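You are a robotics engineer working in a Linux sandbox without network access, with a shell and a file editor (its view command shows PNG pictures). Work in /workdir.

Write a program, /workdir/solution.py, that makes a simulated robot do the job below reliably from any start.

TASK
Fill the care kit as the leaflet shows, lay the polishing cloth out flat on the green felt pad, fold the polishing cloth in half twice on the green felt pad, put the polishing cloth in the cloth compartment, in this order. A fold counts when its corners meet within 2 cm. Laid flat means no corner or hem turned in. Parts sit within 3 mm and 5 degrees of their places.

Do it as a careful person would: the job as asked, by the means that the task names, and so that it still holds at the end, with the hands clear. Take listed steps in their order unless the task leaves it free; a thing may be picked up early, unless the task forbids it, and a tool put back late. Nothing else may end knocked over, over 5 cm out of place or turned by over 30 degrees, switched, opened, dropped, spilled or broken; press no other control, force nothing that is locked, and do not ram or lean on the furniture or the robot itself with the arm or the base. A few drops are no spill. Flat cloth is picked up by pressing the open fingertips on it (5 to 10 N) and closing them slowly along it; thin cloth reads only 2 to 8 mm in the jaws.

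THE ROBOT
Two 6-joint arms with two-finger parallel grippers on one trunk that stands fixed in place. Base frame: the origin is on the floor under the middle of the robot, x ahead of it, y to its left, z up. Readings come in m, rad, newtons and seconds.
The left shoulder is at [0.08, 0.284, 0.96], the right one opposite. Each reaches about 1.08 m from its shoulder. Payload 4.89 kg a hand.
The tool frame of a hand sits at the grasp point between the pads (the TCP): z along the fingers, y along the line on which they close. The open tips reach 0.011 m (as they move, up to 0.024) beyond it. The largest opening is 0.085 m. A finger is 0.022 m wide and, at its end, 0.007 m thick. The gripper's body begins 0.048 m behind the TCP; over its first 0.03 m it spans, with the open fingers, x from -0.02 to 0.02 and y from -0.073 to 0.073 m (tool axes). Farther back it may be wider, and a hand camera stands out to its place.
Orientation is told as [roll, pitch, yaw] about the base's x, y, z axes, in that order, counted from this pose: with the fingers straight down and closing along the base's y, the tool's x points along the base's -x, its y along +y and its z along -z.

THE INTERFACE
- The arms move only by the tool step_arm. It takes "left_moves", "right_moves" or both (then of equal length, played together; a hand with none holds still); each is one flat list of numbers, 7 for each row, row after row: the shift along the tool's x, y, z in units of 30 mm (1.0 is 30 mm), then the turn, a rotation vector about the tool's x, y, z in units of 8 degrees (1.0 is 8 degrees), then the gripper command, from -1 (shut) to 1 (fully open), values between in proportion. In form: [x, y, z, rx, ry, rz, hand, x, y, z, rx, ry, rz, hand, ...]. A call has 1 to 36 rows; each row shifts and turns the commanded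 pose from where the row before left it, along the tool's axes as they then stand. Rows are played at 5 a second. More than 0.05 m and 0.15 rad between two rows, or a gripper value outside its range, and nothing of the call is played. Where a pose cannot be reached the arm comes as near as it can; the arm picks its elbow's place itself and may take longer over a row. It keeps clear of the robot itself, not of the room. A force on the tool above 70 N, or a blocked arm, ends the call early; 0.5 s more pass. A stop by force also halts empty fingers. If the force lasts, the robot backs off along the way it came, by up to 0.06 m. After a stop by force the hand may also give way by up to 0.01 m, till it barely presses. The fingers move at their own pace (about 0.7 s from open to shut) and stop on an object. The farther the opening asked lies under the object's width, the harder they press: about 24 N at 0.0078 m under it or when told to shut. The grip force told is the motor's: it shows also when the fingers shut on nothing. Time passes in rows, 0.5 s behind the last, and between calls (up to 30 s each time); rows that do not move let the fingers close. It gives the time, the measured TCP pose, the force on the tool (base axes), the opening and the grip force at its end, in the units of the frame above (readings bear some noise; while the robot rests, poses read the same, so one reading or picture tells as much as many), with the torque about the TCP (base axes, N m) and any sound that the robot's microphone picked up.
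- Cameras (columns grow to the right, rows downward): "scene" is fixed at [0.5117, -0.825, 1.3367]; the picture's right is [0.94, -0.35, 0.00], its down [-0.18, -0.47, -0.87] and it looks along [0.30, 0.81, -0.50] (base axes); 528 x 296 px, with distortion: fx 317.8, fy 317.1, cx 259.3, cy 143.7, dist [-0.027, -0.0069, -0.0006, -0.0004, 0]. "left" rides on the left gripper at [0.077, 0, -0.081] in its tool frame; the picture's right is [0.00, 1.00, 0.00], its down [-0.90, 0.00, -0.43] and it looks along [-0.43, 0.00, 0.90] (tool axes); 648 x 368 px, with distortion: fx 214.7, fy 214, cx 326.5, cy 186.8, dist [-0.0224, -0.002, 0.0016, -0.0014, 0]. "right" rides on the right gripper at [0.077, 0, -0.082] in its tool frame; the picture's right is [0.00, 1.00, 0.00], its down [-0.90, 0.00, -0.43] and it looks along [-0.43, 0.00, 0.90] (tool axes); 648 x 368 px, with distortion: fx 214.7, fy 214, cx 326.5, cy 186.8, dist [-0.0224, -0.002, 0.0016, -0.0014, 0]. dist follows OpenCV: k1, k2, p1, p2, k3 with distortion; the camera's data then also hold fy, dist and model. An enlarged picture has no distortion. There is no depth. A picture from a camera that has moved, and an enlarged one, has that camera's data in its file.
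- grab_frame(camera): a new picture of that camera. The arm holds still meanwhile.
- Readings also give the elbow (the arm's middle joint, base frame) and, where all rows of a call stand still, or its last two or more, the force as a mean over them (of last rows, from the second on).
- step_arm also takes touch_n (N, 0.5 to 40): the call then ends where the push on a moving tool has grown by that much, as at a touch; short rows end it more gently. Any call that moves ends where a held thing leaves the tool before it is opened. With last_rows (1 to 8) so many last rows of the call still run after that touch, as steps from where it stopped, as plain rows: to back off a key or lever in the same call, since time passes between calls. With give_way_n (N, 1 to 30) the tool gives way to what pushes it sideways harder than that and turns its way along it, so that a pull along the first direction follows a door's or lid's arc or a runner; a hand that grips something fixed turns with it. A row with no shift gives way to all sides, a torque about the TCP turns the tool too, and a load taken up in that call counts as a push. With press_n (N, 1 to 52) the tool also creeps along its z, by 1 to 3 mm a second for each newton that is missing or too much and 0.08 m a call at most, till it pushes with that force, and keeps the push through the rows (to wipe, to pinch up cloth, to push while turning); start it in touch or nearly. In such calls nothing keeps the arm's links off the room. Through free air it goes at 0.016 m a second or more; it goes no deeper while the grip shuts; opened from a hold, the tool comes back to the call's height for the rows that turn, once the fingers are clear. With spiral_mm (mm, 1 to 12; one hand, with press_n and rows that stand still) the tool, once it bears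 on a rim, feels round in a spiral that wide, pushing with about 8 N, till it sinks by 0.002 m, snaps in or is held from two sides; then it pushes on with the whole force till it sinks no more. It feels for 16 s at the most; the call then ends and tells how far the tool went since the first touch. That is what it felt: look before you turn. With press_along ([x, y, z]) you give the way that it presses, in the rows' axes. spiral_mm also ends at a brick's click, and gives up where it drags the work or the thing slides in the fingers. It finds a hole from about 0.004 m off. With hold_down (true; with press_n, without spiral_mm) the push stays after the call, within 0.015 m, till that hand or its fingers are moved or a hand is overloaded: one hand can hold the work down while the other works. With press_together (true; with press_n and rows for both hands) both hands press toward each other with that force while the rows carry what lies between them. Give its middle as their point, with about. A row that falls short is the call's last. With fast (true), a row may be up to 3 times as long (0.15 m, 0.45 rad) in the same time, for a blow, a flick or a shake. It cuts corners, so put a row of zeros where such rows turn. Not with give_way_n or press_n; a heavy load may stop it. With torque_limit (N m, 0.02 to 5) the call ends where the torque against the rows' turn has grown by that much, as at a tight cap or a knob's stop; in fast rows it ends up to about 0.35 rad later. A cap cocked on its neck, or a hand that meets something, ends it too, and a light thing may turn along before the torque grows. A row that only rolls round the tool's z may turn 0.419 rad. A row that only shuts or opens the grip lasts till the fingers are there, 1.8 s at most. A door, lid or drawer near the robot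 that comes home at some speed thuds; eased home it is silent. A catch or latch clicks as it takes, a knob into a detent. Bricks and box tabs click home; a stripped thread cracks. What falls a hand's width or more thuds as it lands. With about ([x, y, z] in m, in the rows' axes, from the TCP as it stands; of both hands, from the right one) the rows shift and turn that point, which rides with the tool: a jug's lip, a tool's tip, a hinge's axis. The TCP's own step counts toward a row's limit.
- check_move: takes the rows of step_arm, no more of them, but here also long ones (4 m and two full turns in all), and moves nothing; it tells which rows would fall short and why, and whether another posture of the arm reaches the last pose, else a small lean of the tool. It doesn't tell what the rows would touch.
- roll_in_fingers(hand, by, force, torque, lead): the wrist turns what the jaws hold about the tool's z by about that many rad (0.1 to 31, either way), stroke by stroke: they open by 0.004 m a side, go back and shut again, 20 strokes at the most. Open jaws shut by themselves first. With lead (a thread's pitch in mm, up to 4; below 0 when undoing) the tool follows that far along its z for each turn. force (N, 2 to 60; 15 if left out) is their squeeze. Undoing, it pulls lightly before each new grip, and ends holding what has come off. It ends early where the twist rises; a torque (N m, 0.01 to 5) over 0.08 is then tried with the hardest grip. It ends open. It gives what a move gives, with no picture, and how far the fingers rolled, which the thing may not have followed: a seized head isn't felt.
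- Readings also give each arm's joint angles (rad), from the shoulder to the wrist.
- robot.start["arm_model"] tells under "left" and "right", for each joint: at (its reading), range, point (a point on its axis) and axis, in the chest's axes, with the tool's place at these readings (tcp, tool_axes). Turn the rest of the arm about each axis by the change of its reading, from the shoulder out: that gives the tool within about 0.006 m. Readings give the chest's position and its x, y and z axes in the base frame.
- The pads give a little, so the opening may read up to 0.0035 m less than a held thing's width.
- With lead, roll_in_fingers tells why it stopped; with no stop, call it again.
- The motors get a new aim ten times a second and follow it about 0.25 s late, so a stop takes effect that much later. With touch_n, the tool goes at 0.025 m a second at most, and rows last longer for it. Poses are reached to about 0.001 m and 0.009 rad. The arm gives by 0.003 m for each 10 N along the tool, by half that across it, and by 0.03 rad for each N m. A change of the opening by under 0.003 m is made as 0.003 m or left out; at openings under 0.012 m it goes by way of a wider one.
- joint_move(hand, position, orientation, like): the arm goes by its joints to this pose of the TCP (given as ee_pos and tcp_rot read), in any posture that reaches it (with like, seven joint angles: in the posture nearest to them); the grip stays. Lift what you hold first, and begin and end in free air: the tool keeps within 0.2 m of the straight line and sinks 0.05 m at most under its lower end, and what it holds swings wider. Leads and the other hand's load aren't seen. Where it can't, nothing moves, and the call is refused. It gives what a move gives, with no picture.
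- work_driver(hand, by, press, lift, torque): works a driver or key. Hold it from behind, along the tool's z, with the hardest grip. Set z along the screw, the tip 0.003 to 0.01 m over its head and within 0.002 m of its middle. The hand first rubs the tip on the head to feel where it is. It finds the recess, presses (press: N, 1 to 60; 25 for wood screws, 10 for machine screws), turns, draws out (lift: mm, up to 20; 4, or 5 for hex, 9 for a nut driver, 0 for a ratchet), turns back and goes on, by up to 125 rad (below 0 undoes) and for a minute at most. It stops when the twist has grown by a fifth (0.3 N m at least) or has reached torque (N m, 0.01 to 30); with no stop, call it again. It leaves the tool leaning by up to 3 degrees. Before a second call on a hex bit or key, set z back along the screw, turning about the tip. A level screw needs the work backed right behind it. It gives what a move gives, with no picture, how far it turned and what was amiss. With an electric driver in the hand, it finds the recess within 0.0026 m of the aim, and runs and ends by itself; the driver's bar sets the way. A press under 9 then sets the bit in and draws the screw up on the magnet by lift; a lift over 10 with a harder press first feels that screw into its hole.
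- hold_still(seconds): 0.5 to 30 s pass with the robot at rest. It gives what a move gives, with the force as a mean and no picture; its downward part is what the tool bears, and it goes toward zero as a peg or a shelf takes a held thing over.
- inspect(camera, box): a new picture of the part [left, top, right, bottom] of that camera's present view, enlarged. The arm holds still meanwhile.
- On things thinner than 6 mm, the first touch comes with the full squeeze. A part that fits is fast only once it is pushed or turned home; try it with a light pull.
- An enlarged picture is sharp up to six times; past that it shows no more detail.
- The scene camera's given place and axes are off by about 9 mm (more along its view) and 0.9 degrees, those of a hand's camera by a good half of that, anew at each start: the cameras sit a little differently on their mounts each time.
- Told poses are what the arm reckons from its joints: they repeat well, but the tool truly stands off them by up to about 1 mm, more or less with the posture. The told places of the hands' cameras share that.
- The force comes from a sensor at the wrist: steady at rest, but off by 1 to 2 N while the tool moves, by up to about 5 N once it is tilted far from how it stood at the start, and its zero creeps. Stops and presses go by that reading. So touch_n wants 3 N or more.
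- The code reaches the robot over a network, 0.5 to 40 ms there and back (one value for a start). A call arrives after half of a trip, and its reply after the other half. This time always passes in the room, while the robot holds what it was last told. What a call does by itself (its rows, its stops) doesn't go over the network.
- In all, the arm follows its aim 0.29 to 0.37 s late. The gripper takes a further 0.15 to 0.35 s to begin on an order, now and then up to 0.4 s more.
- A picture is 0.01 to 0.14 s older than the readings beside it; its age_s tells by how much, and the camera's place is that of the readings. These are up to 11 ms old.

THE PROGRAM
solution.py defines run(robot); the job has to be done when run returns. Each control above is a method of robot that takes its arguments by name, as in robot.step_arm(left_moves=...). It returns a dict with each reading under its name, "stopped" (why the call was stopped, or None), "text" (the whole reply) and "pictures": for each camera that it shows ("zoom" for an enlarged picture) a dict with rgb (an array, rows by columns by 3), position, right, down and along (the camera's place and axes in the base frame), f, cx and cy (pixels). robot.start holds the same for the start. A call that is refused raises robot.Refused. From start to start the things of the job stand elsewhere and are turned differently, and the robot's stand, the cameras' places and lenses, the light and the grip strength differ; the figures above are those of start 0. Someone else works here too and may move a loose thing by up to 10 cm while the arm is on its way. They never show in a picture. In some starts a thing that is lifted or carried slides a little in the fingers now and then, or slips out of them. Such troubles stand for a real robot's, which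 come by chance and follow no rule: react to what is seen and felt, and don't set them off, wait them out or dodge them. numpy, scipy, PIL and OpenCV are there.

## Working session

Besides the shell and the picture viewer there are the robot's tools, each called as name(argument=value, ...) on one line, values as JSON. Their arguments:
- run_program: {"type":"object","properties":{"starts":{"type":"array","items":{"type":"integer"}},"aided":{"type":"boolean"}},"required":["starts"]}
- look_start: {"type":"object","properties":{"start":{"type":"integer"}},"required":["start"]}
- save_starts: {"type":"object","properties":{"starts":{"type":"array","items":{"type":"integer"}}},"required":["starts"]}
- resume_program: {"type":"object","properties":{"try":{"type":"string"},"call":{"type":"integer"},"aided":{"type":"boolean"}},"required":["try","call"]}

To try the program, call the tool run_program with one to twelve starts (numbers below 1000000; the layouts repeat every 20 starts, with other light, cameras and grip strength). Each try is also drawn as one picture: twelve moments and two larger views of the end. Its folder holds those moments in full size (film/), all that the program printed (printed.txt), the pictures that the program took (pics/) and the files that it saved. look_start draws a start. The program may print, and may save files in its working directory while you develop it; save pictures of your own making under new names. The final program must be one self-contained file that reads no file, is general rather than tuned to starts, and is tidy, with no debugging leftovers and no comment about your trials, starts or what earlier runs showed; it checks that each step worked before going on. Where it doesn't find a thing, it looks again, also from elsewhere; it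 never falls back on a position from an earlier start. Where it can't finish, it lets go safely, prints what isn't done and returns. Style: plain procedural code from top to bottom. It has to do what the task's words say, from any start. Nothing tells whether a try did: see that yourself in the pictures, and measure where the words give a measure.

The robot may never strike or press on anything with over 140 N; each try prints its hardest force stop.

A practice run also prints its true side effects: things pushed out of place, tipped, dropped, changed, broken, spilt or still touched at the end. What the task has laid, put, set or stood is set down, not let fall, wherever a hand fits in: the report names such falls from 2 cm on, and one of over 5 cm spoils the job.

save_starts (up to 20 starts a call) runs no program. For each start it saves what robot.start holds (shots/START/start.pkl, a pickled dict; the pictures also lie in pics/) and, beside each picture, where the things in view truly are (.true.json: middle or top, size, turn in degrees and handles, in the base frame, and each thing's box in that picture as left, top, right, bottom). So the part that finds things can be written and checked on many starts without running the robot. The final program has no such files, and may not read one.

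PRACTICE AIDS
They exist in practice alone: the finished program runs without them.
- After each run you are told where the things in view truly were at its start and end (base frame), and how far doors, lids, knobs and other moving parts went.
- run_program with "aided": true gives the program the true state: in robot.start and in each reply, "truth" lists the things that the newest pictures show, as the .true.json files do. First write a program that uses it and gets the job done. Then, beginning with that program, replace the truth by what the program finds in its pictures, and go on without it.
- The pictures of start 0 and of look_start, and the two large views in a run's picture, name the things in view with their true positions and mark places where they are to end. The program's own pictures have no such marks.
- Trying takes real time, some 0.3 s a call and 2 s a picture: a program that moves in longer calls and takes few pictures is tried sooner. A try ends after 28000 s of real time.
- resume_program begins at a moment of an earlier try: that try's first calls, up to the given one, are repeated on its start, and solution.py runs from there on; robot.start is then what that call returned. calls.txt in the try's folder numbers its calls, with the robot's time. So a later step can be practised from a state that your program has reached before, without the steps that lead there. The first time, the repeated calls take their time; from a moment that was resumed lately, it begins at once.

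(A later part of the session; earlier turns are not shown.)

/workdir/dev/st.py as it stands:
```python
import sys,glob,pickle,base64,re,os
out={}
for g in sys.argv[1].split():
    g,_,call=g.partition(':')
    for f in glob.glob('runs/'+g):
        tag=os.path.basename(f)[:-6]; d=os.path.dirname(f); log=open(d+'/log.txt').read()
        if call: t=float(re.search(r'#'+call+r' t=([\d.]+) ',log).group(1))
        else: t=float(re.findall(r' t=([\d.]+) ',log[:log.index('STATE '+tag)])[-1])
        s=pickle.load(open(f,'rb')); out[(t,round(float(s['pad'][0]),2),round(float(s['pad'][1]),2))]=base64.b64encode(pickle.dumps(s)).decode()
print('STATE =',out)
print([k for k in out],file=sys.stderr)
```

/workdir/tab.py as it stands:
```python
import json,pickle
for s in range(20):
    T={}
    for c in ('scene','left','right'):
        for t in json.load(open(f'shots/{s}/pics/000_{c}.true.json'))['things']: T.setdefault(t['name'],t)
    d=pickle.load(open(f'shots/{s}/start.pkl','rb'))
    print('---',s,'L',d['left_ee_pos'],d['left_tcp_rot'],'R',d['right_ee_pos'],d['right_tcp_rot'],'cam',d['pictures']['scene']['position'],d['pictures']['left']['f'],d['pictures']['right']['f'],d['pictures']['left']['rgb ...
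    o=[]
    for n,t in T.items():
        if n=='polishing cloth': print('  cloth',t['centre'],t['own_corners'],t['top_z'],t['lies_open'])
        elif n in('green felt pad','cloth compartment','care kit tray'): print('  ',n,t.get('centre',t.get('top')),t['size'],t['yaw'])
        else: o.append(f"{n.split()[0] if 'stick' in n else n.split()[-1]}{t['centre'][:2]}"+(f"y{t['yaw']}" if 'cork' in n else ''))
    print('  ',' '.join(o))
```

```bash
cd /workdir && cat src/*.py > solution.py && cmp solution.py dev/solution_135.py && echo same && cat src/60_fold.py && cat src/70_run.py
```

```text
same
# ---------------------------------------------------------------- folding the cloth and putting it away

PINCH_WIDTH = 0.041
OVERHANG = 0.023
HEM_PITCH = 1.1
CREASE_PITCH = 1.2
CREASE_BITE = 0.007
TOE_IN = {"left": 0.1, "right": -0.4}


def pinch_pose(hand, spot, yaw, lean):
    """The pose for a pinch of flat cloth; it leans only in the plane of the pads, as far as reach demands."""
    while True:
        q = pose(spot + 0.011 * abs(np.sin(lean)) * UP + 0.02 * lean * heading(yaw), yaw, lean * heading(yaw)[:2])
        outward = np.sign((spot - S["base"][hand]) @ heading(yaw))
        if stretch(hand, shifted(q, 0.01 * UP)) < LONGEST_STRETCH + 0.005 or abs(lean) > 0.6:
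            return q
        lean += 0.03 * outward


def pinch(poses):
    """Press the open fingertips on the flat cloth, shut them slowly and lift it a little.

    Returns whether each hand has a clean ridge of two layers; if not, the cloth is put down again.
    """
    follow({hand: [reachable(hand, q[:3] + 0.07 * UP, q[3], q[4:]), shifted(q, 0.01 * UP)]
            for hand, q in poses.items()}, widths=[PINCH_WIDTH] * 2)
    pressed = {}
    for hand, q in poses.items():
        move(hand, shifted(q, 0.004 * UP), shifted(q, -0.01 * UP), step=0.004, touch_n=3)
        pressed[hand] = shifted(q, (here(hand)[2] - q[2] - 0.0033) * UP)
    follow({hand: [q] * 8 for hand, q in pressed.items()}, widths=[*np.linspace(PINCH_WIDTH, 0, 7), 0])
    follow({hand: [shifted(q, z * UP) for z in (0.012, 0.025, 0.025)] for hand, q in pressed.items()})
    if all(S["one layer"] + 0.00015 < opening(hand) < 0.0045 for hand in poses):
        S["two layers"] = min(opening(hand) for hand in poses)
        return True
    follow({hand: [shifted(q, 0.008 * UP)] for hand, q in pressed.items()}, 0.012)
    let_go(list(poses))
    return False


def strip_middle():
    """The y of the folded cloth's middle: on the pad, and where both arms reach it."""
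    return np.clip(0.13, S["pad"][1] - 0.075, S["pad"][1] + 0.075)


def far_hem(spots, along):
    """From the left hand as it stands: where the strip's far end is, in line with each of these spots."""
    centre = np.mean(spots, 0)
    points = cloth_points(look("left", centre, 0.2), centre, 0.12, pad_top() + 0.002)
    in_line = [points[np.abs((points - spot) @ leftward(along)) < 0.01] - spot for spot in spots]
    return np.array([spot + along * ((line @ along).max() if len(line) else 0) for spot, line in zip(spots, in_line)])


def pinch_middles(corners, aside):
    """Pinch the middles of the cloth's far and near hems."""
    poses = {}
    for hand, left, right, inward, lean in (("left", corners[0], corners[3], -0.022, 0.0),
                                            ("right", corners[1], corners[2], 0.015, 0.1)):
        hem = unit(right - left)
        spot = left + (max(apart(left, right) / 2, SIDE / 2 - 0.001) + aside) * hem + inward * leftward(hem)
        poses[hand] = pinch_pose(hand, at_height(spot, pad_top()), bearing(leftward(hem)), lean)
    return pinch(poses)


def fold_once():
    """Lift the pinched cloth so that it hangs double, and lay it down on the pad as a strip.

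    The strip is then drawn toward the robot till its end juts out over the table's edge.
    """
    start = {hand: here(hand) for hand in HANDS}
    span, skew = apart(start["left"], start["right"]), bearing(start["left"] - start["right"])
    first = at_height(start["left"] + start["right"], 2 * pad_top()) / 2

    def carry(way, step):
        follow({hand: [reachable(hand, middle + side * span * heading(angle), start[hand][3] + angle - skew,
                                 start[hand][4:]) for middle, angle in way]
                for hand, side in (("left", 0.5), ("right", -0.5))}, step)

    last, left = vec(S["pad"][0] - 0.025, strip_middle() - 0.074, pad_top()), vec(0, 1, 0)
    carry([(first + 0.08 * UP, skew), (first + 0.15 * UP, skew), (last + 0.17 * left + 0.17 * UP, 0)], 0.02)
    carry([(last + behind * left + height * UP, 0)
           for behind, height in ((0.17, 0.135), (0.14, 0.125), (0.08, 0.08), (0, 0.012))], 0.015)
    last = vec(S["edge"] - 0.003 + span / 2, last[1], pad_top() + 0.012)
    for _ in range(3):
        if not all(holds_cloth(hand) for hand in HANDS):
            break
        carry([(last, 0.025)], 0.012)
        end = far_hem([at_height(here("left"), pad_top()) + (0.02, 0.105, 0)], vec(1, 0, 0))[0]
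        lack = OVERHANG - SIDE + end[0] - S["edge"]
        if abs(lack) < 0.003:
            break
        last[0] -= np.clip(lack if lack > 0 else lack - 0.008, -0.03, 0.03)
    held = all(holds_cloth(hand) for hand in HANDS)
    let_go(HANDS)
    return held


def sight_folded(height, size, thickness):
    """The folded cloth's points, its corners, and the way from its near end to its far end."""
    park("right")
    spot = vec(S["pad"][0] - 0.03, strip_middle(), S["table"])
    points = cloth_points(look_down("left", spot, height, size), spot, 0.24, pad_top() + thickness)
    if not len(points):
        return points, np.zeros((4, 3)), vec(1, 0, 0)
    corners = corners_of(points)[0] * (1, 1, 0) + pad_top() * UP
    return points, corners, unit(corners[0] + corners[3] - corners[1] - corners[2])


def is_neat(points, along, length, width):
    """Whether the cloth fills a rectangle that is no larger than this."""
    sides = (np.ptp(points @ along), np.ptp(points @ leftward(along))) if len(points) else (0, 0)
    return 0.8 * length < sides[0] < length and 0.75 * width < sides[1] < width and area(points) > 0.8 * np.prod(sides)


def hem_pose(hand, tip, along, pitch):
    """A hand's pose on a hem that runs across a direction. It is pitched forward as far as reach demands."""
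    while True:
        tilt = Rotation.from_rotvec(-pitch * leftward(along)) * Rotation.from_rotvec(-TOE_IN[hand] * along)
        q = pose_of(tip, tilt.as_matrix() @ tool_axes(pose(tip, bearing(along) - np.sign(TOE_IN[hand]) * QUARTER)))
        if stretch(hand, q) < LONGEST_STRETCH or pitch > 0.7:
            return q
        pitch += 0.02


def follow_hem(way, along, step, widths=None):
    """Move both hands; each entry of the way holds their fingertips' places and their pitch."""
    return follow({hand: [hem_pose(hand, tips[k], along, pitch) for tips, pitch in way]
                   for k, hand in enumerate(HANDS)}, step, widths)


def grasp_hem(near, along):
    """Take the strip's drooping end by its faces; the lower fingers swing it up before the jaws shut."""
    def jaws(gap, ahead, height):
        lower = near + ahead * along + height * UP
        return lower + gap / 2 * (np.cos(HEM_PITCH) * along + np.sin(HEM_PITCH) * UP), HEM_PITCH

    def work_jaws(stages):
        follow_hem([jaws(*stage) for stage in stages], along, 0.02, [stage[0] for stage in stages])

    aside = np.outer((1, -1), leftward(along))
    way_in = [(near + 0.1 * aside + 0.18 * UP, 0.4), (near + 0.02 * aside - 0.04 * along + 0.08 * UP, 0.9),
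              jaws(0.056, -0.045, -0.03), jaws(0.056, -0.02, -0.03), jaws(0.056, 0.005, -0.03)]
    closing = [(0.056, 0.005, -0.024), (0.05, 0.005, -0.018), (0.044, 0.004, -0.012), (0.038, 0.002, -0.006),
               (0.032, 0, -0.001), (0.024, 0, 0.001), (0.016, -0.001, 0.002), (0.008, -0.002, 0.003)]
    closing += [(0, 0, 0.006)] * 3
    if follow_hem(way_in, along, 0.035, [0.056] * 5):
        work_jaws(closing)
        if clamped(HANDS, 0.005):
            return True
        work_jaws([(0.032, -0.002, 0.003)] * 3 + closing[3::-1])
    follow_hem(way_in[::-1], along, 0.035, [0.056] * 5)
    return False


def fold_again(corners, along):
    """Turn the end of the strip that juts out over onto its other end.

    The arch is just taut enough for the fold to reach the strip's middle before it closes to a crease.
    """
    far_left, near_left, near_right, far_right = corners
    near = np.array([near_left - 0.022 * leftward(along), near_right + 0.026 * leftward(along)])
    near -= np.outer(near[:, 0] - S["edge"] + 0.009, along) / along[0]
    far = far_left - np.outer((0.022, 0.022 + apart(*near)), unit(far_left - far_right))
    bite = SIDE - np.linalg.norm(far - near, axis=1)
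    if bite.min() < 0.004 or not grasp_hem(near, along):
        return False

    def arch(end, stations):
        way = [(near + share * (end - near) + height * UP, pitch) for share, height, pitch in stations]
        follow_hem(way, along, 0.02)

    arch(far - np.outer(bite + 0.02, along),
         ((0.03, 0.045, 0.9), (0.15, 0.08, 0.55), (0.32, 0.104, 0.2), (0.52, 0.115, 0), (0.68, 0.107, -0.15)))
    end = far_hem(far, along) - np.outer(bite + 0.015, along)
    arch(end, ((0.8, 0.085, -0.2), (0.9, 0.054, -0.2), (1, 0.019, 0)))
    held = all(opening(hand) > 0.0007 for hand in HANDS)
    letting_go = ((0.012, 0.019), (0.03, 0.016), (0.03, 0.046))
    follow_hem([(end + ahead * along + height * UP, 0) for ahead, height in letting_go], along, 0.005, [0.03] * 3)
    follow_hem([(end + 0.04 * np.outer((1, -1), leftward(along)) + 0.13 * UP, 0)], along, 0.04)
    return held


def sweep_corners(corner, along):
    """Pass the shut fingertips low over the place where the cloth's corners meet, to lay down any that stands up."""
    for out in (unit(2 * along + leftward(along)), unit(along + 2 * leftward(along))):
        way = [reachable("left", corner + ahead * out + height * UP, bearing(out) - QUARTER)
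               for ahead, height in ((-0.04, 0.04), (-0.04, 0.012), (-0.026, 0.0085), (0.018, 0.0075), (0.026, 0.04))]
        move("left", way[0], step=0.048, width=0)
        move("left", *way[1:], step=0.012)


def fold_cloth(corners):
    """Fold the flat cloth twice. Returns the packet's points and its direction."""
    for aside in (0, -0.003, 0.003, 0):
        if pinch_middles(corners, aside):
            break
        watch_pad()
        corners = smoothed_corners()
        if corners is None:
            raise Stuck("the cloth no longer lies flat")
    else:
        raise Stuck("the cloth could not be pinched")
    fold_once()
    for _ in range(3):
        strip, corners, along = sight_folded(0.26, 0.44, 0.002)
        if not is_neat(strip, along, 0.3, 0.175):
            raise Stuck("the first fold is not neat")
        if fold_again(corners, along):
            break
    park("right")
    sweep_corners(corners[0], along)
    packet, _, along = sight_folded(0.22, 0.36, 0.005)
    if not is_neat(packet, along, 0.175, 0.175):
        raise Stuck("the second fold is not neat")
    return packet, along


def overhang_at(y):
    """How far the cloth juts out over the table's edge."""
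    spot = vec(S["edge"], y, S["table"])
    move("right", pose(spot + (0.065, 0, 0.07)))
    points = cloth_points(look("right", spot, 0.16), spot, 0.08, S["table"] + 0.002, past_edge=0.05)
    return S["edge"] - points[np.abs(points[:, 1] - y) < 0.01][:, 0].min(initial=S["edge"] + 0.08)


def draw_to_edge(way_down, y):
    """Come down on the packet with the open fingertips and draw it along, till they stand over the table's edge."""
    move("right", shifted(way_down[0], 0.08 * UP), shifted(way_down[0], 0.016 * UP), width=0.04)
    move("right", *way_down, step=0.003)
    move("right", here("right"), here("right"), press_n=6)
    move("right", pose(vec(min(S["edge"] + 0.006, here("right")[0]), y, here("right")[2])), step=0.006, press_n=6)
    last = pose(vec(S["edge"] - 0.007, y, here("right")[2] - 0.002))
    move("right", shifted(here("right"), -0.002 * UP), last, step=0.006)
    move("right", shifted(last, 0.04 * UP), step=0.015)


def slide_to_edge(points, along):
    """Press the packet's last fold flat and draw it by that till it juts out over the table's edge. Returns its y.

    The flat crease ties the top layer to the bottom one, so that the layers do not slide on each other.
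    """
    across = leftward(along)
    middle = ((points @ across).max() + (points @ across).min()) / 2
    crease = farthest(points[np.abs(points @ across - middle) < 0.001], -along)
    draw_to_edge([pose(at_height(crease + behind * along, pad_top() + height), bearing(along))
                  for behind, height in ((0.003, 0.0123), (0.013, 0.0063), (0.015, 0.0033))], crease[1])
    return crease[1]


def pin_packet(y):
    """Smooth the packet's top layer away from the crease with the left fingertips, and hold it down."""
    way_down = [pose(vec(S["edge"] + behind, y + 0.005, pad_top() + height), -QUARTER)
                for behind, height in ((0.03, 0.018), (0.04, 0.007), (0.045, 0.0045))]
    move("left", shifted(way_down[0], vec(0.03, 0.05, 0.08)), way_down[0], width=0)
    move("left", *way_down[1:], step=0.004)
    move("left", here("left"), here("left"), press_n=4)


def unpin_packet():
    move("left", shifted(here("left"), 0.025 * UP), shifted(here("left"), vec(0.04, 0.06, 0.1)))


def grasp_crease(y, juts):
    """Take the crease that juts out by its faces. Returns how deep it then lies in the jaws, or 0.

    The lower finger comes up under it as the jaws shut, while the other hand keeps the top layer from
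    being drawn in. Jaws that find only the outer layer draw it farther out and take a deeper bite.
    """
    def jaws(gap, ahead, height):
        lower = vec(S["edge"] + ahead, y, S["table"] + height)
        return pose(lower + gap / 2 * vec(np.cos(CREASE_PITCH), 0, np.sin(CREASE_PITCH)), -QUARTER, (CREASE_PITCH, 0))

    def work_jaws(stages, ahead):
        follow({"right": [jaws(gap, ahead, height) for gap, height in stages]}, 0.02, [gap for gap, _ in stages])

    ahead = min(CREASE_BITE - juts, -0.003)
    way_in = [pose(vec(S["edge"] - 0.04, y, S["table"] + 0.09), -QUARTER, (0.8, 0))]
    way_in += [jaws(0.048, ahead - back, -0.022) for back in (0.04, 0.016, 0)]
    closing = [(0.048, -0.022), (0.04, -0.014), (0.032, -0.007), (0.024, -0.002), (0.016, 0), (0.008, 0.001)]
    if move("right", *way_in[:3], step=0.025, width=0.048):
        for drawn_out in (0, 0.015):
            pin_packet(y)
            move("right", way_in[-1])
            work_jaws(closing[1:] + [(0, 0.003)] * 3, ahead)
            shut = clamped(["right"], 0.007)
            unpin_packet()
            if not shut:
                break
            if drawn_out or opening("right") > S["two layers"] + 0.00055:
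                return juts + ahead + drawn_out
            move("right", jaws(0, ahead - 0.015, 0.003), step=0.005)
            work_jaws(closing[::-1], ahead - 0.015)
    move("right", *way_in[::-1], step=0.025, width=0.048)
    return 0


def take_packet(points, along):
    """Bring the packet to the table's edge and take it by its crease. Returns how deep that lies in the jaws, or 0."""
    y = slide_to_edge(points, along)
    for _ in range(4):
        juts = overhang_at(y)
        if juts > CREASE_BITE + 0.002:
            return grasp_crease(y, juts)
        if juts < -0.03:
            break
        draw_to_edge([pose(vec(S["edge"] + 0.011 - juts, y, pad_top() + height)) for height in (0.0083, 0.0013)], y)
    return 0


def lay_in_compartment(bite):
    """Lift the held packet till it hangs, and draw it over the tray's near wall, which keeps its layers together.

    The fingers point the way of the draw, so that the packet meets the wall with its bulging side.
    """
    ahead = heading(wrap(S["tray"][3], np.pi))
    floor, q = placed(S["tray"], COMPARTMENT), here("right")

    def at(x, height, pitch):
        return reachable("right", floor + x * ahead + height * UP, bearing(ahead) - QUARTER, pitch * ahead[:2])

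    peel = [pose(q[:3] + (x, 0, z), -QUARTER, (pitch, 0))
            for x, z, pitch in ((0, 0.04, 1.0), (0.03, 0.1, 0.7), (0.08, 0.18, 0.5))]
    move("right", *peel, at(-0.17, 0.18, 0.5), step=0.02)
    move("right", at(-0.17, 0.15, 0.5), at(-0.135, 0.138, 0.5), at(-0.08, 0.12, 0.4), step=0.014)
    move("right", at(-0.02, 0.085, 0.3), at(0.037 - bite, 0.045, 0.2), at(0.065 - bite, 0.018, 0.2), step=0.014)
    q = here("right")
    follow({"right": [q, q] + [shifted(q, z * UP + 0.008 * ahead) for z in (0.01, 0.1)]}, 0.015, [0.022] * 4)


def lies_in_compartment():
    pic = view_tray(COMPARTMENT[1])
    floor = placed(S["tray"], COMPARTMENT)
    points = cloth_points(pic, floor, 0.16, floor[2] + 0.008, in_tray=True)
    return area(points) > 0.6 * (SIDE / 2) ** 2 and np.abs((points - floor) @ turn(S["tray"][3]))[:, :2].max() < 0.098


def stow_cloth(packet, along):
    park("left")
    view_tray(COMPARTMENT[1])
    for _ in range(4):
        bite = take_packet(packet, along) if len(packet) else 0
        if bite:
            break
        packet, _, along = sight_folded(0.22, 0.36, 0.005)
        park("left")
    else:
        raise Stuck("the folded cloth could not be taken")
    park("left")
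    lay_in_compartment(bite)
    if not lies_in_compartment():
        raise Stuck("the cloth does not lie within its compartment")


# ---------------------------------------------------------------- the job

def leave():
    """Set down on the pad whatever the hands still hold, and take them clear."""
    holding = [hand for hand in HANDS if S["grip"][hand] == 0 and opening(hand) > 0.0007]
    if holding:
        start = np.mean([here(hand)[:3] for hand in holding], 0)
        way = placed(S["pad"], vec(-0.06, 0, 0.3)) - start
        follow({hand: [shifted(here(hand), way[2] * UP), shifted(here(hand), way)] for hand in holding})
        follow({hand: [shifted(here(hand), -0.28 * UP)] for hand in holding}, 0.005, touch_n=4)
        let_go(holding, max(opening(hand) for hand in holding) + 0.02)
    for hand in HANDS:
        park(hand)


def run(robot):
    begin(robot)
    to_do = ["fill the care kit", "lay the cloth out flat", "fold the cloth twice", "put the cloth in its compartment"]
    try:
        survey()
        fill_kit()
        to_do.pop(0)
        corners = spread_cloth()
        to_do.pop(0)
        packet, along = fold_cloth(corners)
        to_do.pop(0)
        stow_cloth(packet, along)
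        print("The job is done.")
    except Exception as reason:
        print(f"Stopped: {reason}. Not done: {'; '.join(to_do)}.")
    if "edge" in S:
        leave()
```

```bash
cd /workdir && cat dev/e138.py && cat dev/r_c2.py && cat mk.sh && wc -l src/*.py
```

```text
def which():
    c = [t for t in S['robot'].r.start['truth'] if t['name'] == 'cork block'][0]['centre'][:2]
    return min(LAY, key=lambda k: np.linalg.norm(np.subtract(c, LAY[k])))
def note(tag):
    t = peek(box=(200, 90, 400, 230))
    if t:
        f = placed(S['tray'], COMPARTMENT); far = sorted(t['corners'], key=lambda c: -c[0])[:2]
        log('   = x', tag, short(t), t['top_z'], [[int(round(1000 * v)) for v in (c[0] - f[0], c[2] - 0.746)] for c in sorted(far, key=lambda c: -c[1])], 'F', np.round(S['now']['right_wrist_force']).tolist())
def nose_x():
    ahead = heading(wrap(S["tray"][3], np.pi))
    pic = view_tray(COMPARTMENT[1]); floor = placed(S["tray"], COMPARTMENT)
    points = cloth_points(pic, floor, 0.16, floor[2] + 0.012, in_tray=True) - floor
    mid = np.median(points @ leftward(ahead))
    return (points[np.abs(points @ leftward(ahead) - mid) < 0.03] @ ahead).max(), mid
def iron(kind):
    ahead = heading(wrap(S["tray"][3], np.pi)); nose, mid = nose_x(); floor = placed(S["tray"], COMPARTMENT)
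    width, front, aside = (0.06, 0.011, 0.015) if kind == 'open' else (0, 0.011, 0.045)
    lean = reachable('right', floor + 0.08 * ahead + 0.06 * UP)[4:] @ ahead[:2]
    def at(x, h):
        return pose(floor + (min(nose + x, 0.09) - front) * ahead + (mid + aside) * leftward(ahead) + (h - tip_shortfall(width) + 0.011 * np.sin(lean)) * UP, bearing(ahead), lean * ahead[:2])
    move('right', at(-0.03, 0.07), at(-0.026, 0.02), width=width)
    move('right', at(-0.02, 0.009), at(0.002, 0.008), step=0.004); note(kind + '1 %.3f' % nose)
    move('right', at(0.012, 0.005), at(0.016, 0.0025), step=0.003); note(kind + '2')
    move('right', here('right'), here('right'), press_n=4)
    q = here('right'); move('right', shifted(q, min(0.008, max(0.091 - nose - 0.016, 0)) * ahead), step=0.004, press_n=4)
    move('right', shifted(here('right'), 0.07 * UP), step=0.015); note(kind + '3')
def lay_in_compartment(bite):
    v = which() % 3
    ahead = heading(wrap(S["tray"][3], np.pi))
    floor, q = placed(S["tray"], COMPARTMENT), here("right")
    def at(x, height, pitch):
        return reachable("right", floor + x * ahead + height * UP, bearing(ahead) - QUARTER, pitch * ahead[:2])
    peel = [pose(q[:3] + (x, 0, z), -QUARTER, (pitch, 0)) for x, z, pitch in ((0, 0.04, 1.0), (0.03, 0.1, 0.7), (0.08, 0.18, 0.5))]
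    move("right", *peel, at(-0.17, 0.18, 0.5), step=0.02)
    move("right", at(-0.17, 0.157 - bite, 0.5), at(-0.135, 0.145 - bite, 0.5), at(-0.08, 0.127 - bite, 0.4), step=0.014)
    if v == 0:
        move("right", at(-0.02, 0.089 - bite / 2, 0.3), at(0.029 - bite, 0.045, 0.2), at(0.057 - bite, 0.018, 0.2), step=0.014)
    else:
        move("right", at(-0.02, 0.089 - bite / 2, 0.3), at(0.018 - bite, 0.042, 0.2), at(0.034 - bite, 0.014, 0.2), at(0.059 - bite, 0.012, 0.2), step=0.012)
    note('V%d held' % v)
    q = here("right")
    if v == 2:
        follow({"right": [q, q, q]}, 0.015, [0.016] * 3); note('opened')
        move('right', shifted(q, 0.02 * ahead - 0.003 * UP), shifted(q, 0.022 * ahead + 0.01 * UP), step=0.005)
        move('right', shifted(q, 0.015 * ahead + 0.1 * UP), step=0.02)
    else:
        follow({"right": [q, q] + [shifted(q, z * UP + 0.008 * ahead) for z in (0.01, 0.1)]}, 0.015, [0.022] * 4)
    note('laid')
    iron('shut' if v == 1 else 'open')
LAY = {0: [0.742, -0.123], 1: [0.743, -0.076], 2: [0.752, -0.131], 3: [0.653, -0.134], 4: [0.689, -0.104], 5: [0.66, -0.166], 6: [0.671, -0.163], 7: [0.669, -0.192], 8: [0.735, -0.18], 9: [0.683, -0.308], 10: [0.698, -0.188], 11: [0.687, -0.068], 12: [0.693, -0.183], 13: [0.644, -0.224], 14: [0.66, -0.125], 15: [0.685, -0.12], 16: [0.695, -0.23], 17: [0.655, -0.197], 18: [0.702, -0.263], 19: [0.748, -0.152]}
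fill_kit = lambda: keep('kit')
def _held(name, grasp):
    t = seen(name)
    if t:
        e = (vec(*t['centre']) - held_place(name, grasp)[:3] - height_of(name) / 2 * UP) * 1000
        log('   held', name, r3(e, 1), t.get('yaw'))
        if np.abs(e).max() > 3: log('   ! held', name, r3(e, 1))
_seat = seat_part
def seat_part(name, grasp, probes):
    _held(name, grasp); D['probes'] = 0; ok = _seat(name, grasp, probes)
    D.setdefault('pr', []).append(D['probes'])
    if not ok: log('   ! seat failed', name)
    return ok
hook('lower_onto', lambda o, *a: D.update(probes=D.get('probes', 0) + 1))
hook('sight_tray', lambda o, *a: S['packed'] and log('   ! sight_tray', r3(o)))
def _kit(o):
    keep('kit'); T = D['truth']; tr = T['care kit tray']; place = vec(*tr['centre'][:2], 0.74, np.radians(tr['yaw'] + 90))
    e = {n: np.linalg.norm(vec(*T[n]['centre']) - placed(place, vec(*POCKETS[n], TRAY_FLOOR + height_of(n) / 2))) for n in PARTS}
    log('   = kit', round(S['now']['t']), 'probes', ''.join(map(str, D.get('pr', []))), 'worst', round(max(e.values()) * 1000))

hook('draw_onto_pad', lambda o, *a: D.update(draws=D.get('draws', 0) + 1))
hook('stroke', lambda o, *a: D.update(strokes=D.get('strokes', 0) + 1))
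def _flat(o):
    if seen('polishing cloth'): order()
    keep('flat'); log('   = flat', o is not None, 'draws', D.get('draws'), 'strokes', D.get('strokes'), cl() and (cl()[1:], gaps(seen('polishing cloth'))))
hook('smoothed_corners', _flat)
hook('pinch', lambda o, p: log('   = pinch', o, [opening(h) for h in p]))
hook('grasp_hem', lambda o, *a: log('   = hem', o, [opening(h) for h in HANDS]))
hook('grasp_crease', lambda o, *a: log('   = crease', o, opening('right')))
def _neat(o, points, along, length, width):
    sides = (np.ptp(points @ along), np.ptp(points @ leftward(along))); tag = 'strip' if length > 0.2 else 'packet'
    keep(tag); log('   =', tag, o, r3(sides, 3), round(area(points) / np.prod(sides), 3), seen('polishing cloth') and (seen('polishing cloth')['top_z'], short()))
hook('is_neat', _neat)
hook('overhang_at', lambda o, *a: log('   = slid', round(o, 3), S['robot'].r.start.get('truth') and short(peek(box=(60, 70, 330, 230)))))
hook('lies_in_compartment', lambda o: log('   = end', o, seen('polishing cloth') and short()))
def _ironed(o, hand, *way, **k):
    if k.get('press_n') and len(way) == 2: look('right', here('right')[:3], 0.16)
hook('unpin_packet', lambda *a: log('   = unpin', opening('right'), short(peek(box=(60, 70, 330, 230)))))
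def report():
    for l in open('log.txt'):
        l = l.rstrip()
        if l.startswith(('   !', 'hook', '   = kit', '   = unpin', '   = x', '   = end')) or l.startswith('   =') and 'False' in l: print(l.strip()[:150].replace('np.float64', ''))
        elif 'stopped in' in l and 'as was asked' not in l or 'left the tool' in l or ('TOUCH' in l or 'as was asked' in l) and ('pick_part' in l or 'drag' in l): print('!', l[:45], l[l.find(' w='):][:70])
    print(round(S['now']['t']), round(time.time() - D['t0']))
_run = run
def run(robot):
    try: _run(Spy(robot))
    finally: report()
#!/bin/bash
cd /workdir; cat src/*.py dev/dbg.py > solution.py; [ -n "$2" ] && python3 dev/st.py "$2" >> solution.py; cat dev/$1.py >> solution.py; python3 -m py_compile solution.py
   47 src/00_head.py
  160 src/10_motion.py
  293 src/20_vision.py
  384 src/30_find.py
  158 src/35_survey.py
  431 src/40_kit.py
  229 src/50_spread.py
  354 src/60_fold.py
   32 src/70_run.py
 2088 total
```

```bash
cd /workdir && ls runs | tail -8 && ls runs/135_455 2>/dev/null | head -20; ls runs/137_479 | head -30; cat dev/tab.py; grep -n "def short" -A12 dev/dbg.py; grep -n "def order" -A12 dev/dbg.py; grep -n "def keep" -A12 dev/dbg.py
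```

```text
138_start483
138_start484
138_start485
138_start486
138_start487
138_start488
138_start489
138_start490
import sys,glob,re
for g in sys.argv[1:]:
  for d in sorted(glob.glob(f'runs/{g}_start*')):
    try: L=open(d+'/log.txt').read().split('\n')
    except Exception: continue
    def last(t,k=-1):
        x=[l for l in L if l.startswith('   = '+t)]; return x[k] if x else None
    v=lambda l:[int(x) for x in re.findall(r'-?\d+',l[l.find('[['):])] if l and '[[' in l else None
    e=v(last('end'))
    if not e: continue
    s,p,sl=v(last('strip')),v(last('packet')),v(last('slid')); f=lambda a:a and '%3d %3d |%3d %3d |%3d %3d'%(a[0],a[1],a[3],a[4],a[6],a[7])
    cr=last('crease').split(); tp=lambda t:re.search(r'\((0\.\d+)',last(t)).group(1)[2:]
    print(d[5:].replace('_start',':'),'pin',last('pinch').split('[')[1][4:6],'strip',tp('strip'),'%3d %3d'%(s[1],s[4]),'pk',tp('packet'),'slid',f(sl),'bite %2d'%round(float(cr[-2].replace('True','0.007'))*1000),cr[-1][4:],'end',f(e),'=',e[-1])
91:def short(t=None):
92-    d = signed(t); return [[int(v) for v in d[k]] for k in ('far', 'near', 'flap')] + ['max', max(d['gaps']) if max(d['gaps']) < 200 else d['gaps'][1]]
93-def side(tag, at, size=0.1):
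94-    pic = look('left', at, size)
95-hook('fit_lying', lambda o, pic, n, pl: log('   ! lying', n, r3(o[0], 3), round(o[1], 2), seen(n) and seen(n)['centre']))
96-hook('stand_up', lambda o, n, *a: log('   ! stand_up', n, o))
97-hook('stray_lump', lambda o, pics, n, *a: log('   ! lump', n, len(o) and (r3(o.mean(0), 3), r3(np.ptp(o, axis=0), 3)), D['truth'].get(n, {}).get('centre')))
98-hook('stray_grasp', lambda o, *a: log('   ! grasp', o and (r3(o[0], 3), round(o[1], 3))))
99-hook('fetch_stray', lambda o, *a: log('   ! fetch', o))
74:def order():
75-    c = np.array(seen('polishing cloth')['own_corners']); m = c.mean(0)
76-    S['order'] = [int(np.argmax((c - m) @ heading((k + 0.5) * QUARTER))) for k in range(4)]
77-def signed(t=None, skew=0.0):
78-    """NL-FL, NR-FR, FR-FL in strip axes (along, across), mm"""
79-    t = t or seen('polishing cloth'); c = np.array(t['own_corners'])[S['order']] @ turn(skew) * 1000
80-    return dict(far=r3(c[0] - c[3], 0), near=r3(c[1] - c[2], 0), flap=r3(((c[1] + c[2]) - (c[0] + c[3])) / 2, 0), gaps=gaps(t), top=t['top_z'], open=t['lies_open'])
81-def spy_pinch():
82-    for h, i, j in (('left', 0, 3), ('right', 1, 2)):
83-        t = peek() if h == 'left' else t
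84-        if t:
85-            d = np.linalg.norm((np.array(t['own_corners'])[S['order']] - here(h)[:3])[:, :2], axis=1) * 1000
86-            print('   pinch', h, 'top', round(d[i]), 'bottom', round(d[j]), 'w', opening(h))
31:def keep(tag): pickle.dump({k: v for k, v in S.items() if k not in ('robot', 'now') and not callable(v)}, open(f'{tag}.state', 'wb')); log('STATE', tag, D['calls'])
32-def hook(name, after):
33-    f = globals()[name]
34-    def wrapped(*a, **k):
35-        out = f(*a, **k)
36-        try: after(out, *a, **k)
37-        except Exception as e: log('hook', name, repr(e))
38-        return out
39-    globals()[name] = wrapped
40-def seen(name): return {t['name']: t for t in D.get('last') or []}.get(name)
41-hook('fit_part', lambda o, pic, n, pl: log('   fit', n, r3(o[0]), round(o[1], 2), 'err', seen(n) and r3((o[0][:2] - seen(n)['centre'][:2]) * 1000, 1), seen(n) and seen(n)['centre']))
42-hook('track_tray', lambda o, *a: log('   tray', o, r3(S['tray']), [(t['name'], t.get('centre'), t.get('yaw')) for t in D.get('last') or [] if 'tray' in t['name'] or (t['name'] in PARTS and t['name'] not in S['loose'] and t['name'] not in S['packed'])]))
43-hook('spot_parts', lambda o, *a: log('   spot', {n: round(apart(p, D['truth'][n]['centre']) * 1000) if n in D['truth'] else r3(p) for n, p in S['loose'].items()}))ls: cannot access 'runs/137_479': No such file or directory
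```

```bash
cd /workdir && python3 dev/tab.py 133 134 136 137 138 2>/dev/null
```

```text
134:443 pin 21 strip 756   5   1 pk 756 slid   0   4 |  5  -3 | -2   2 bite  7 36 end  -3   4 | -8  -5 |  6   2 = 12
134:444 pin 19 strip 756   3   3 pk 756 slid   0   3 |  5  -3 | -4   2 bite  7 32 end  -2   3 | -7  -5 |  6   2 = 12
134:445 pin 21 strip 758   4   5 pk 756 slid  -3   4 |  3   0 | -5   0 bite  7 27 end  -3   0 | -6  -1 |  6  -6 = 11
134:446 pin 21 strip 757   7   4 pk 756 slid   0   4 |  6  -1 | -2   4 bite  7 28 end  -2   4 | -8  -4 |  7   2 = 12
134:447 pin 2, strip 758   4   5 pk 756 slid   2   3 |  3  -1 | -2   1 bite  7 29 end  -4   5 |-11  -7 |  6   1 = 14
134:448 pin 21 strip 757   2   2 pk 755 slid   1   1 |  4  -3 | -4   2 bite 22 36 end  -3   3 | -8  -7 |  6  -1 = 12
134:449 pin 2, strip 755   7  -1 pk 755 slid  -1   5 |  4  -2 | -2   4 bite 22 28 end   2   7 | -9  -9 |  8   2 = 17
134:450 pin 2, strip 756   4   4 pk 757 slid   0   5 |  3   0 | -4   2 bite  7 36 end  -2   7 | -7  -4 |  6   0 = 11
134:451 pin 19 strip 757   5   4 pk 756 slid   2   5 |  2   0 | -4   2 bite  7 29 end  -5   3 |-10  -7 |  4  -3 = 13
134:452 pin 21 strip 755   5   1 pk 755 slid   2   5 |  5  -4 | -4   6 bite  7 32 end   1  12 | -8  -8 |  6   2 = 17
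134:453 pin 21 strip 754   3  -2 pk 756 slid  -1   3 |  3  -3 | -1   2 bite  7 32 end  -3   2 | -6  -1 |  6   0 = 10
134:454 pin 2, strip 758   5   7 pk 756 slid   0   4 |  7   0 | -2   0 bite  6 29 end  -3   4 | -8  -3 |  6   4 = 12
136:467 pin 2, strip 753   6  -2 pk 756 slid  -1   6 |  4  -5 | -2   0 bite  7 29 end  -3   4 | -9  -7 |  7   2 = 16
136:468 pin 19 strip 755   3  -1 pk 756 slid   0   3 |  8  -5 |  0   1 bite  7 31 end  -4   3 | -9  -6 |  6   2 = 13
136:469 pin 2, strip 755   6  -2 pk 756 slid  -1   6 |  6  -2 | -4   4 bite  7 36 end  -1   6 |-11  -4 |  8   6 = 18
136:470 pin 19 strip 757   7  -2 pk 756 slid  -1   5 |  5  -3 | -2   4 bite  6 32 end  -3   5 | -8  -6 |  6   4 = 14
136:471 pin 22 strip 757   5   3 pk 755 slid   0   3 |  6  -2 | -3   2 bite  7 32 end  -1   3 | -9  -6 | 10   4 = 17
136:472 pin 22 strip 757   6   3 pk 756 slid   1   4 |  6  -2 | -2   2 bite  7 4 end  -4   2 |-15  -2 |  6  -6 = 17
136:473 pin 2, strip 753   5   0 pk 763 slid  -2   4 |  6  -3 |  0   0 bite  7 36 end  -4   2 | -8  -2 |  5   1 = 11
136:474 pin 2, strip 755   9  -4 pk 76 slid  -1   8 |  5  -4 | -5   5 bite  7 33 end  -3   5 | -8  -4 |  8   4 = 14
136:475 pin 2, strip 757   5   8 pk 757 slid   0   3 |  7  -1 | -2  -1 bite  7 32 end  -2   4 |-10  -4 |  7   1 = 13
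136:476 pin 2, strip 755   6   0 pk 754 slid  -2   5 |  6  -2 | -2   0 bite  7 36 end  -1   5 | -9  -5 |  7   2 = 14
136:477 pin 19 strip 756   3   3 pk 755 slid   0   3 |  4   1 | -2   2 bite  7 44 end  -3   2 | -7  -3 |  7   4 = 13
136:478 pin 2, strip 758   7   9 pk 756 slid  -2   4 |  8   1 | -1   2 bite  7 27 end  -1   4 | -8  -1 |  8   4 = 14
137:479 pin 2, strip 762   1   2 pk 757 slid   0   1 |  3  -3 | -2  -3 bite 22 4 end  -3   4 |-11  -9 | 10   4 = 19
137:480 pin 21 strip 757   5   5 pk 755 slid   0   4 |  6  -2 |  0  -2 bite  7 28 end  -3   4 | -9  -5 | 12   8 = 20
137:481 pin 19 strip 757  10  10 pk 765 slid  -2   8 | 15  -1 |  0  -2 bite 22 32 end  -1   7 |-14  -5 |  2  -4 = 15
137:482 pin 21 strip 756   2   3 pk 754 slid  -2   2 |  7  -4 | -4   3 bite  7 28 end   0   5 |-12  -9 |  8   6 = 19
137:483 pin 2, strip 755   6  -2 pk 755 slid  -1   6 |  5  -4 | -3   1 bite  7 31 end  -4   5 | -9  -7 |  6   4 = 18
137:484 pin 2, strip 756   4   2 pk 755 slid  -1   3 |  5  -2 | -1   2 bite  6 36 end  -2   3 | -8  -5 |  7   5 = 14
137:485 pin 2, strip 756   5   4 pk 756 slid  -1   4 |  3  -1 | -6   2 bite  7 33 end  -3   2 | -7  -4 |  7   0 = 12
137:486 pin 19 strip 755   5   0 pk 757 slid   0   4 |  8  -4 | -1   4 bite  7 41 end  -3   5 | -8  -4 |  6   6 = 18
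137:487 pin 21 strip 758   5   9 pk 759 slid   2   4 |  6   0 | -2  -2 bite 22 39 end   9   8 |-45  -6 | 34  -6 = 61
137:488 pin 22 strip 753   1  -2 pk 754 slid   1   1 |  7  -4 |  0   2 bite  7 4 end  -5   1 |-10  -9 |  6   2 = 14
137:489 pin 2, strip 755   9  -2 pk 755 slid  -3   8 | 10  -6 |  0   4 bite  7 36 end  -4   3 |-11  -7 |  6   2 = 15
137:490 pin 2, strip 754   4  -1 pk 755 slid   0   4 |  6  -4 | -1   0 bite  7 32 end  -4   1 |-10  -8 | 10   8 = 21
138:479 pin 2, strip 752   4   2 pk 754 slid  -1   4 | 12  -3 |  0  -4 bite  7 26 end -13  -2 |-16  -4 |  2  -2 = 17
138:480 pin 21 strip 753   9  -4 pk 756 slid  -6   8 |  9  -6 | -2   4 bite  7 28 end -10   0 |-11  -6 |  2   4 = 15
138:481 pin 19 strip 754   5   1 pk 754 slid  -3   4 |  7  -4 | -1   0 bite  7 29 end -13  -4 |-11  -8 |  1  -1 = 14
138:482 pin 21 strip 755   6  -4 pk 757 slid  -1   4 |  4  -3 | -2   2 bite  6 28 end -15  -6 |-12  -8 |  0  -2 = 17
138:483 pin 2, strip 755   4  -2 pk 756 slid   0   2 |  4  -4 | -3   2 bite  6 31 end -15  -2 | -6  -6 | -4   2 = 15
138:484 pin 2, strip 755   4   2 pk 755 slid   1   4 |  2  -1 | -2   0 bite  7 28 end -19  -5 | -6  -2 | -4  -6 = 20
138:486 pin 19 strip 756   9   3 pk 757 slid   1   6 |  6  -1 | -2   6 bite  7 41 end -20  -6 | -7  -2 | -2  -2 = 21
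138:487 pin 21 strip 757   5   7 pk 756 slid   1   4 |  7  -3 | -3  -2 bite  7 28 end -16  -4 |-13  -8 |  0  -4 = 19
138:488 pin 22 strip 755   1  -2 pk 754 slid   0   2 |  9  -6 | -2   0 bite  7 36 end -10  -1 |-11  -9 |  0   0 = 14
138:489 pin 2, strip 753   4   0 pk 754 slid  -2   4 |  6  -4 | -2   0 bite  7 36 end -19   4 | -8  -5 | -2  16 = 23
138:490 pin 2, strip 757   3   9 pk 757 slid   0   4 |  8  -1 | -2  -2 bite  7 32 end -11  -1 |-10  -3 |  0   0 = 11
```

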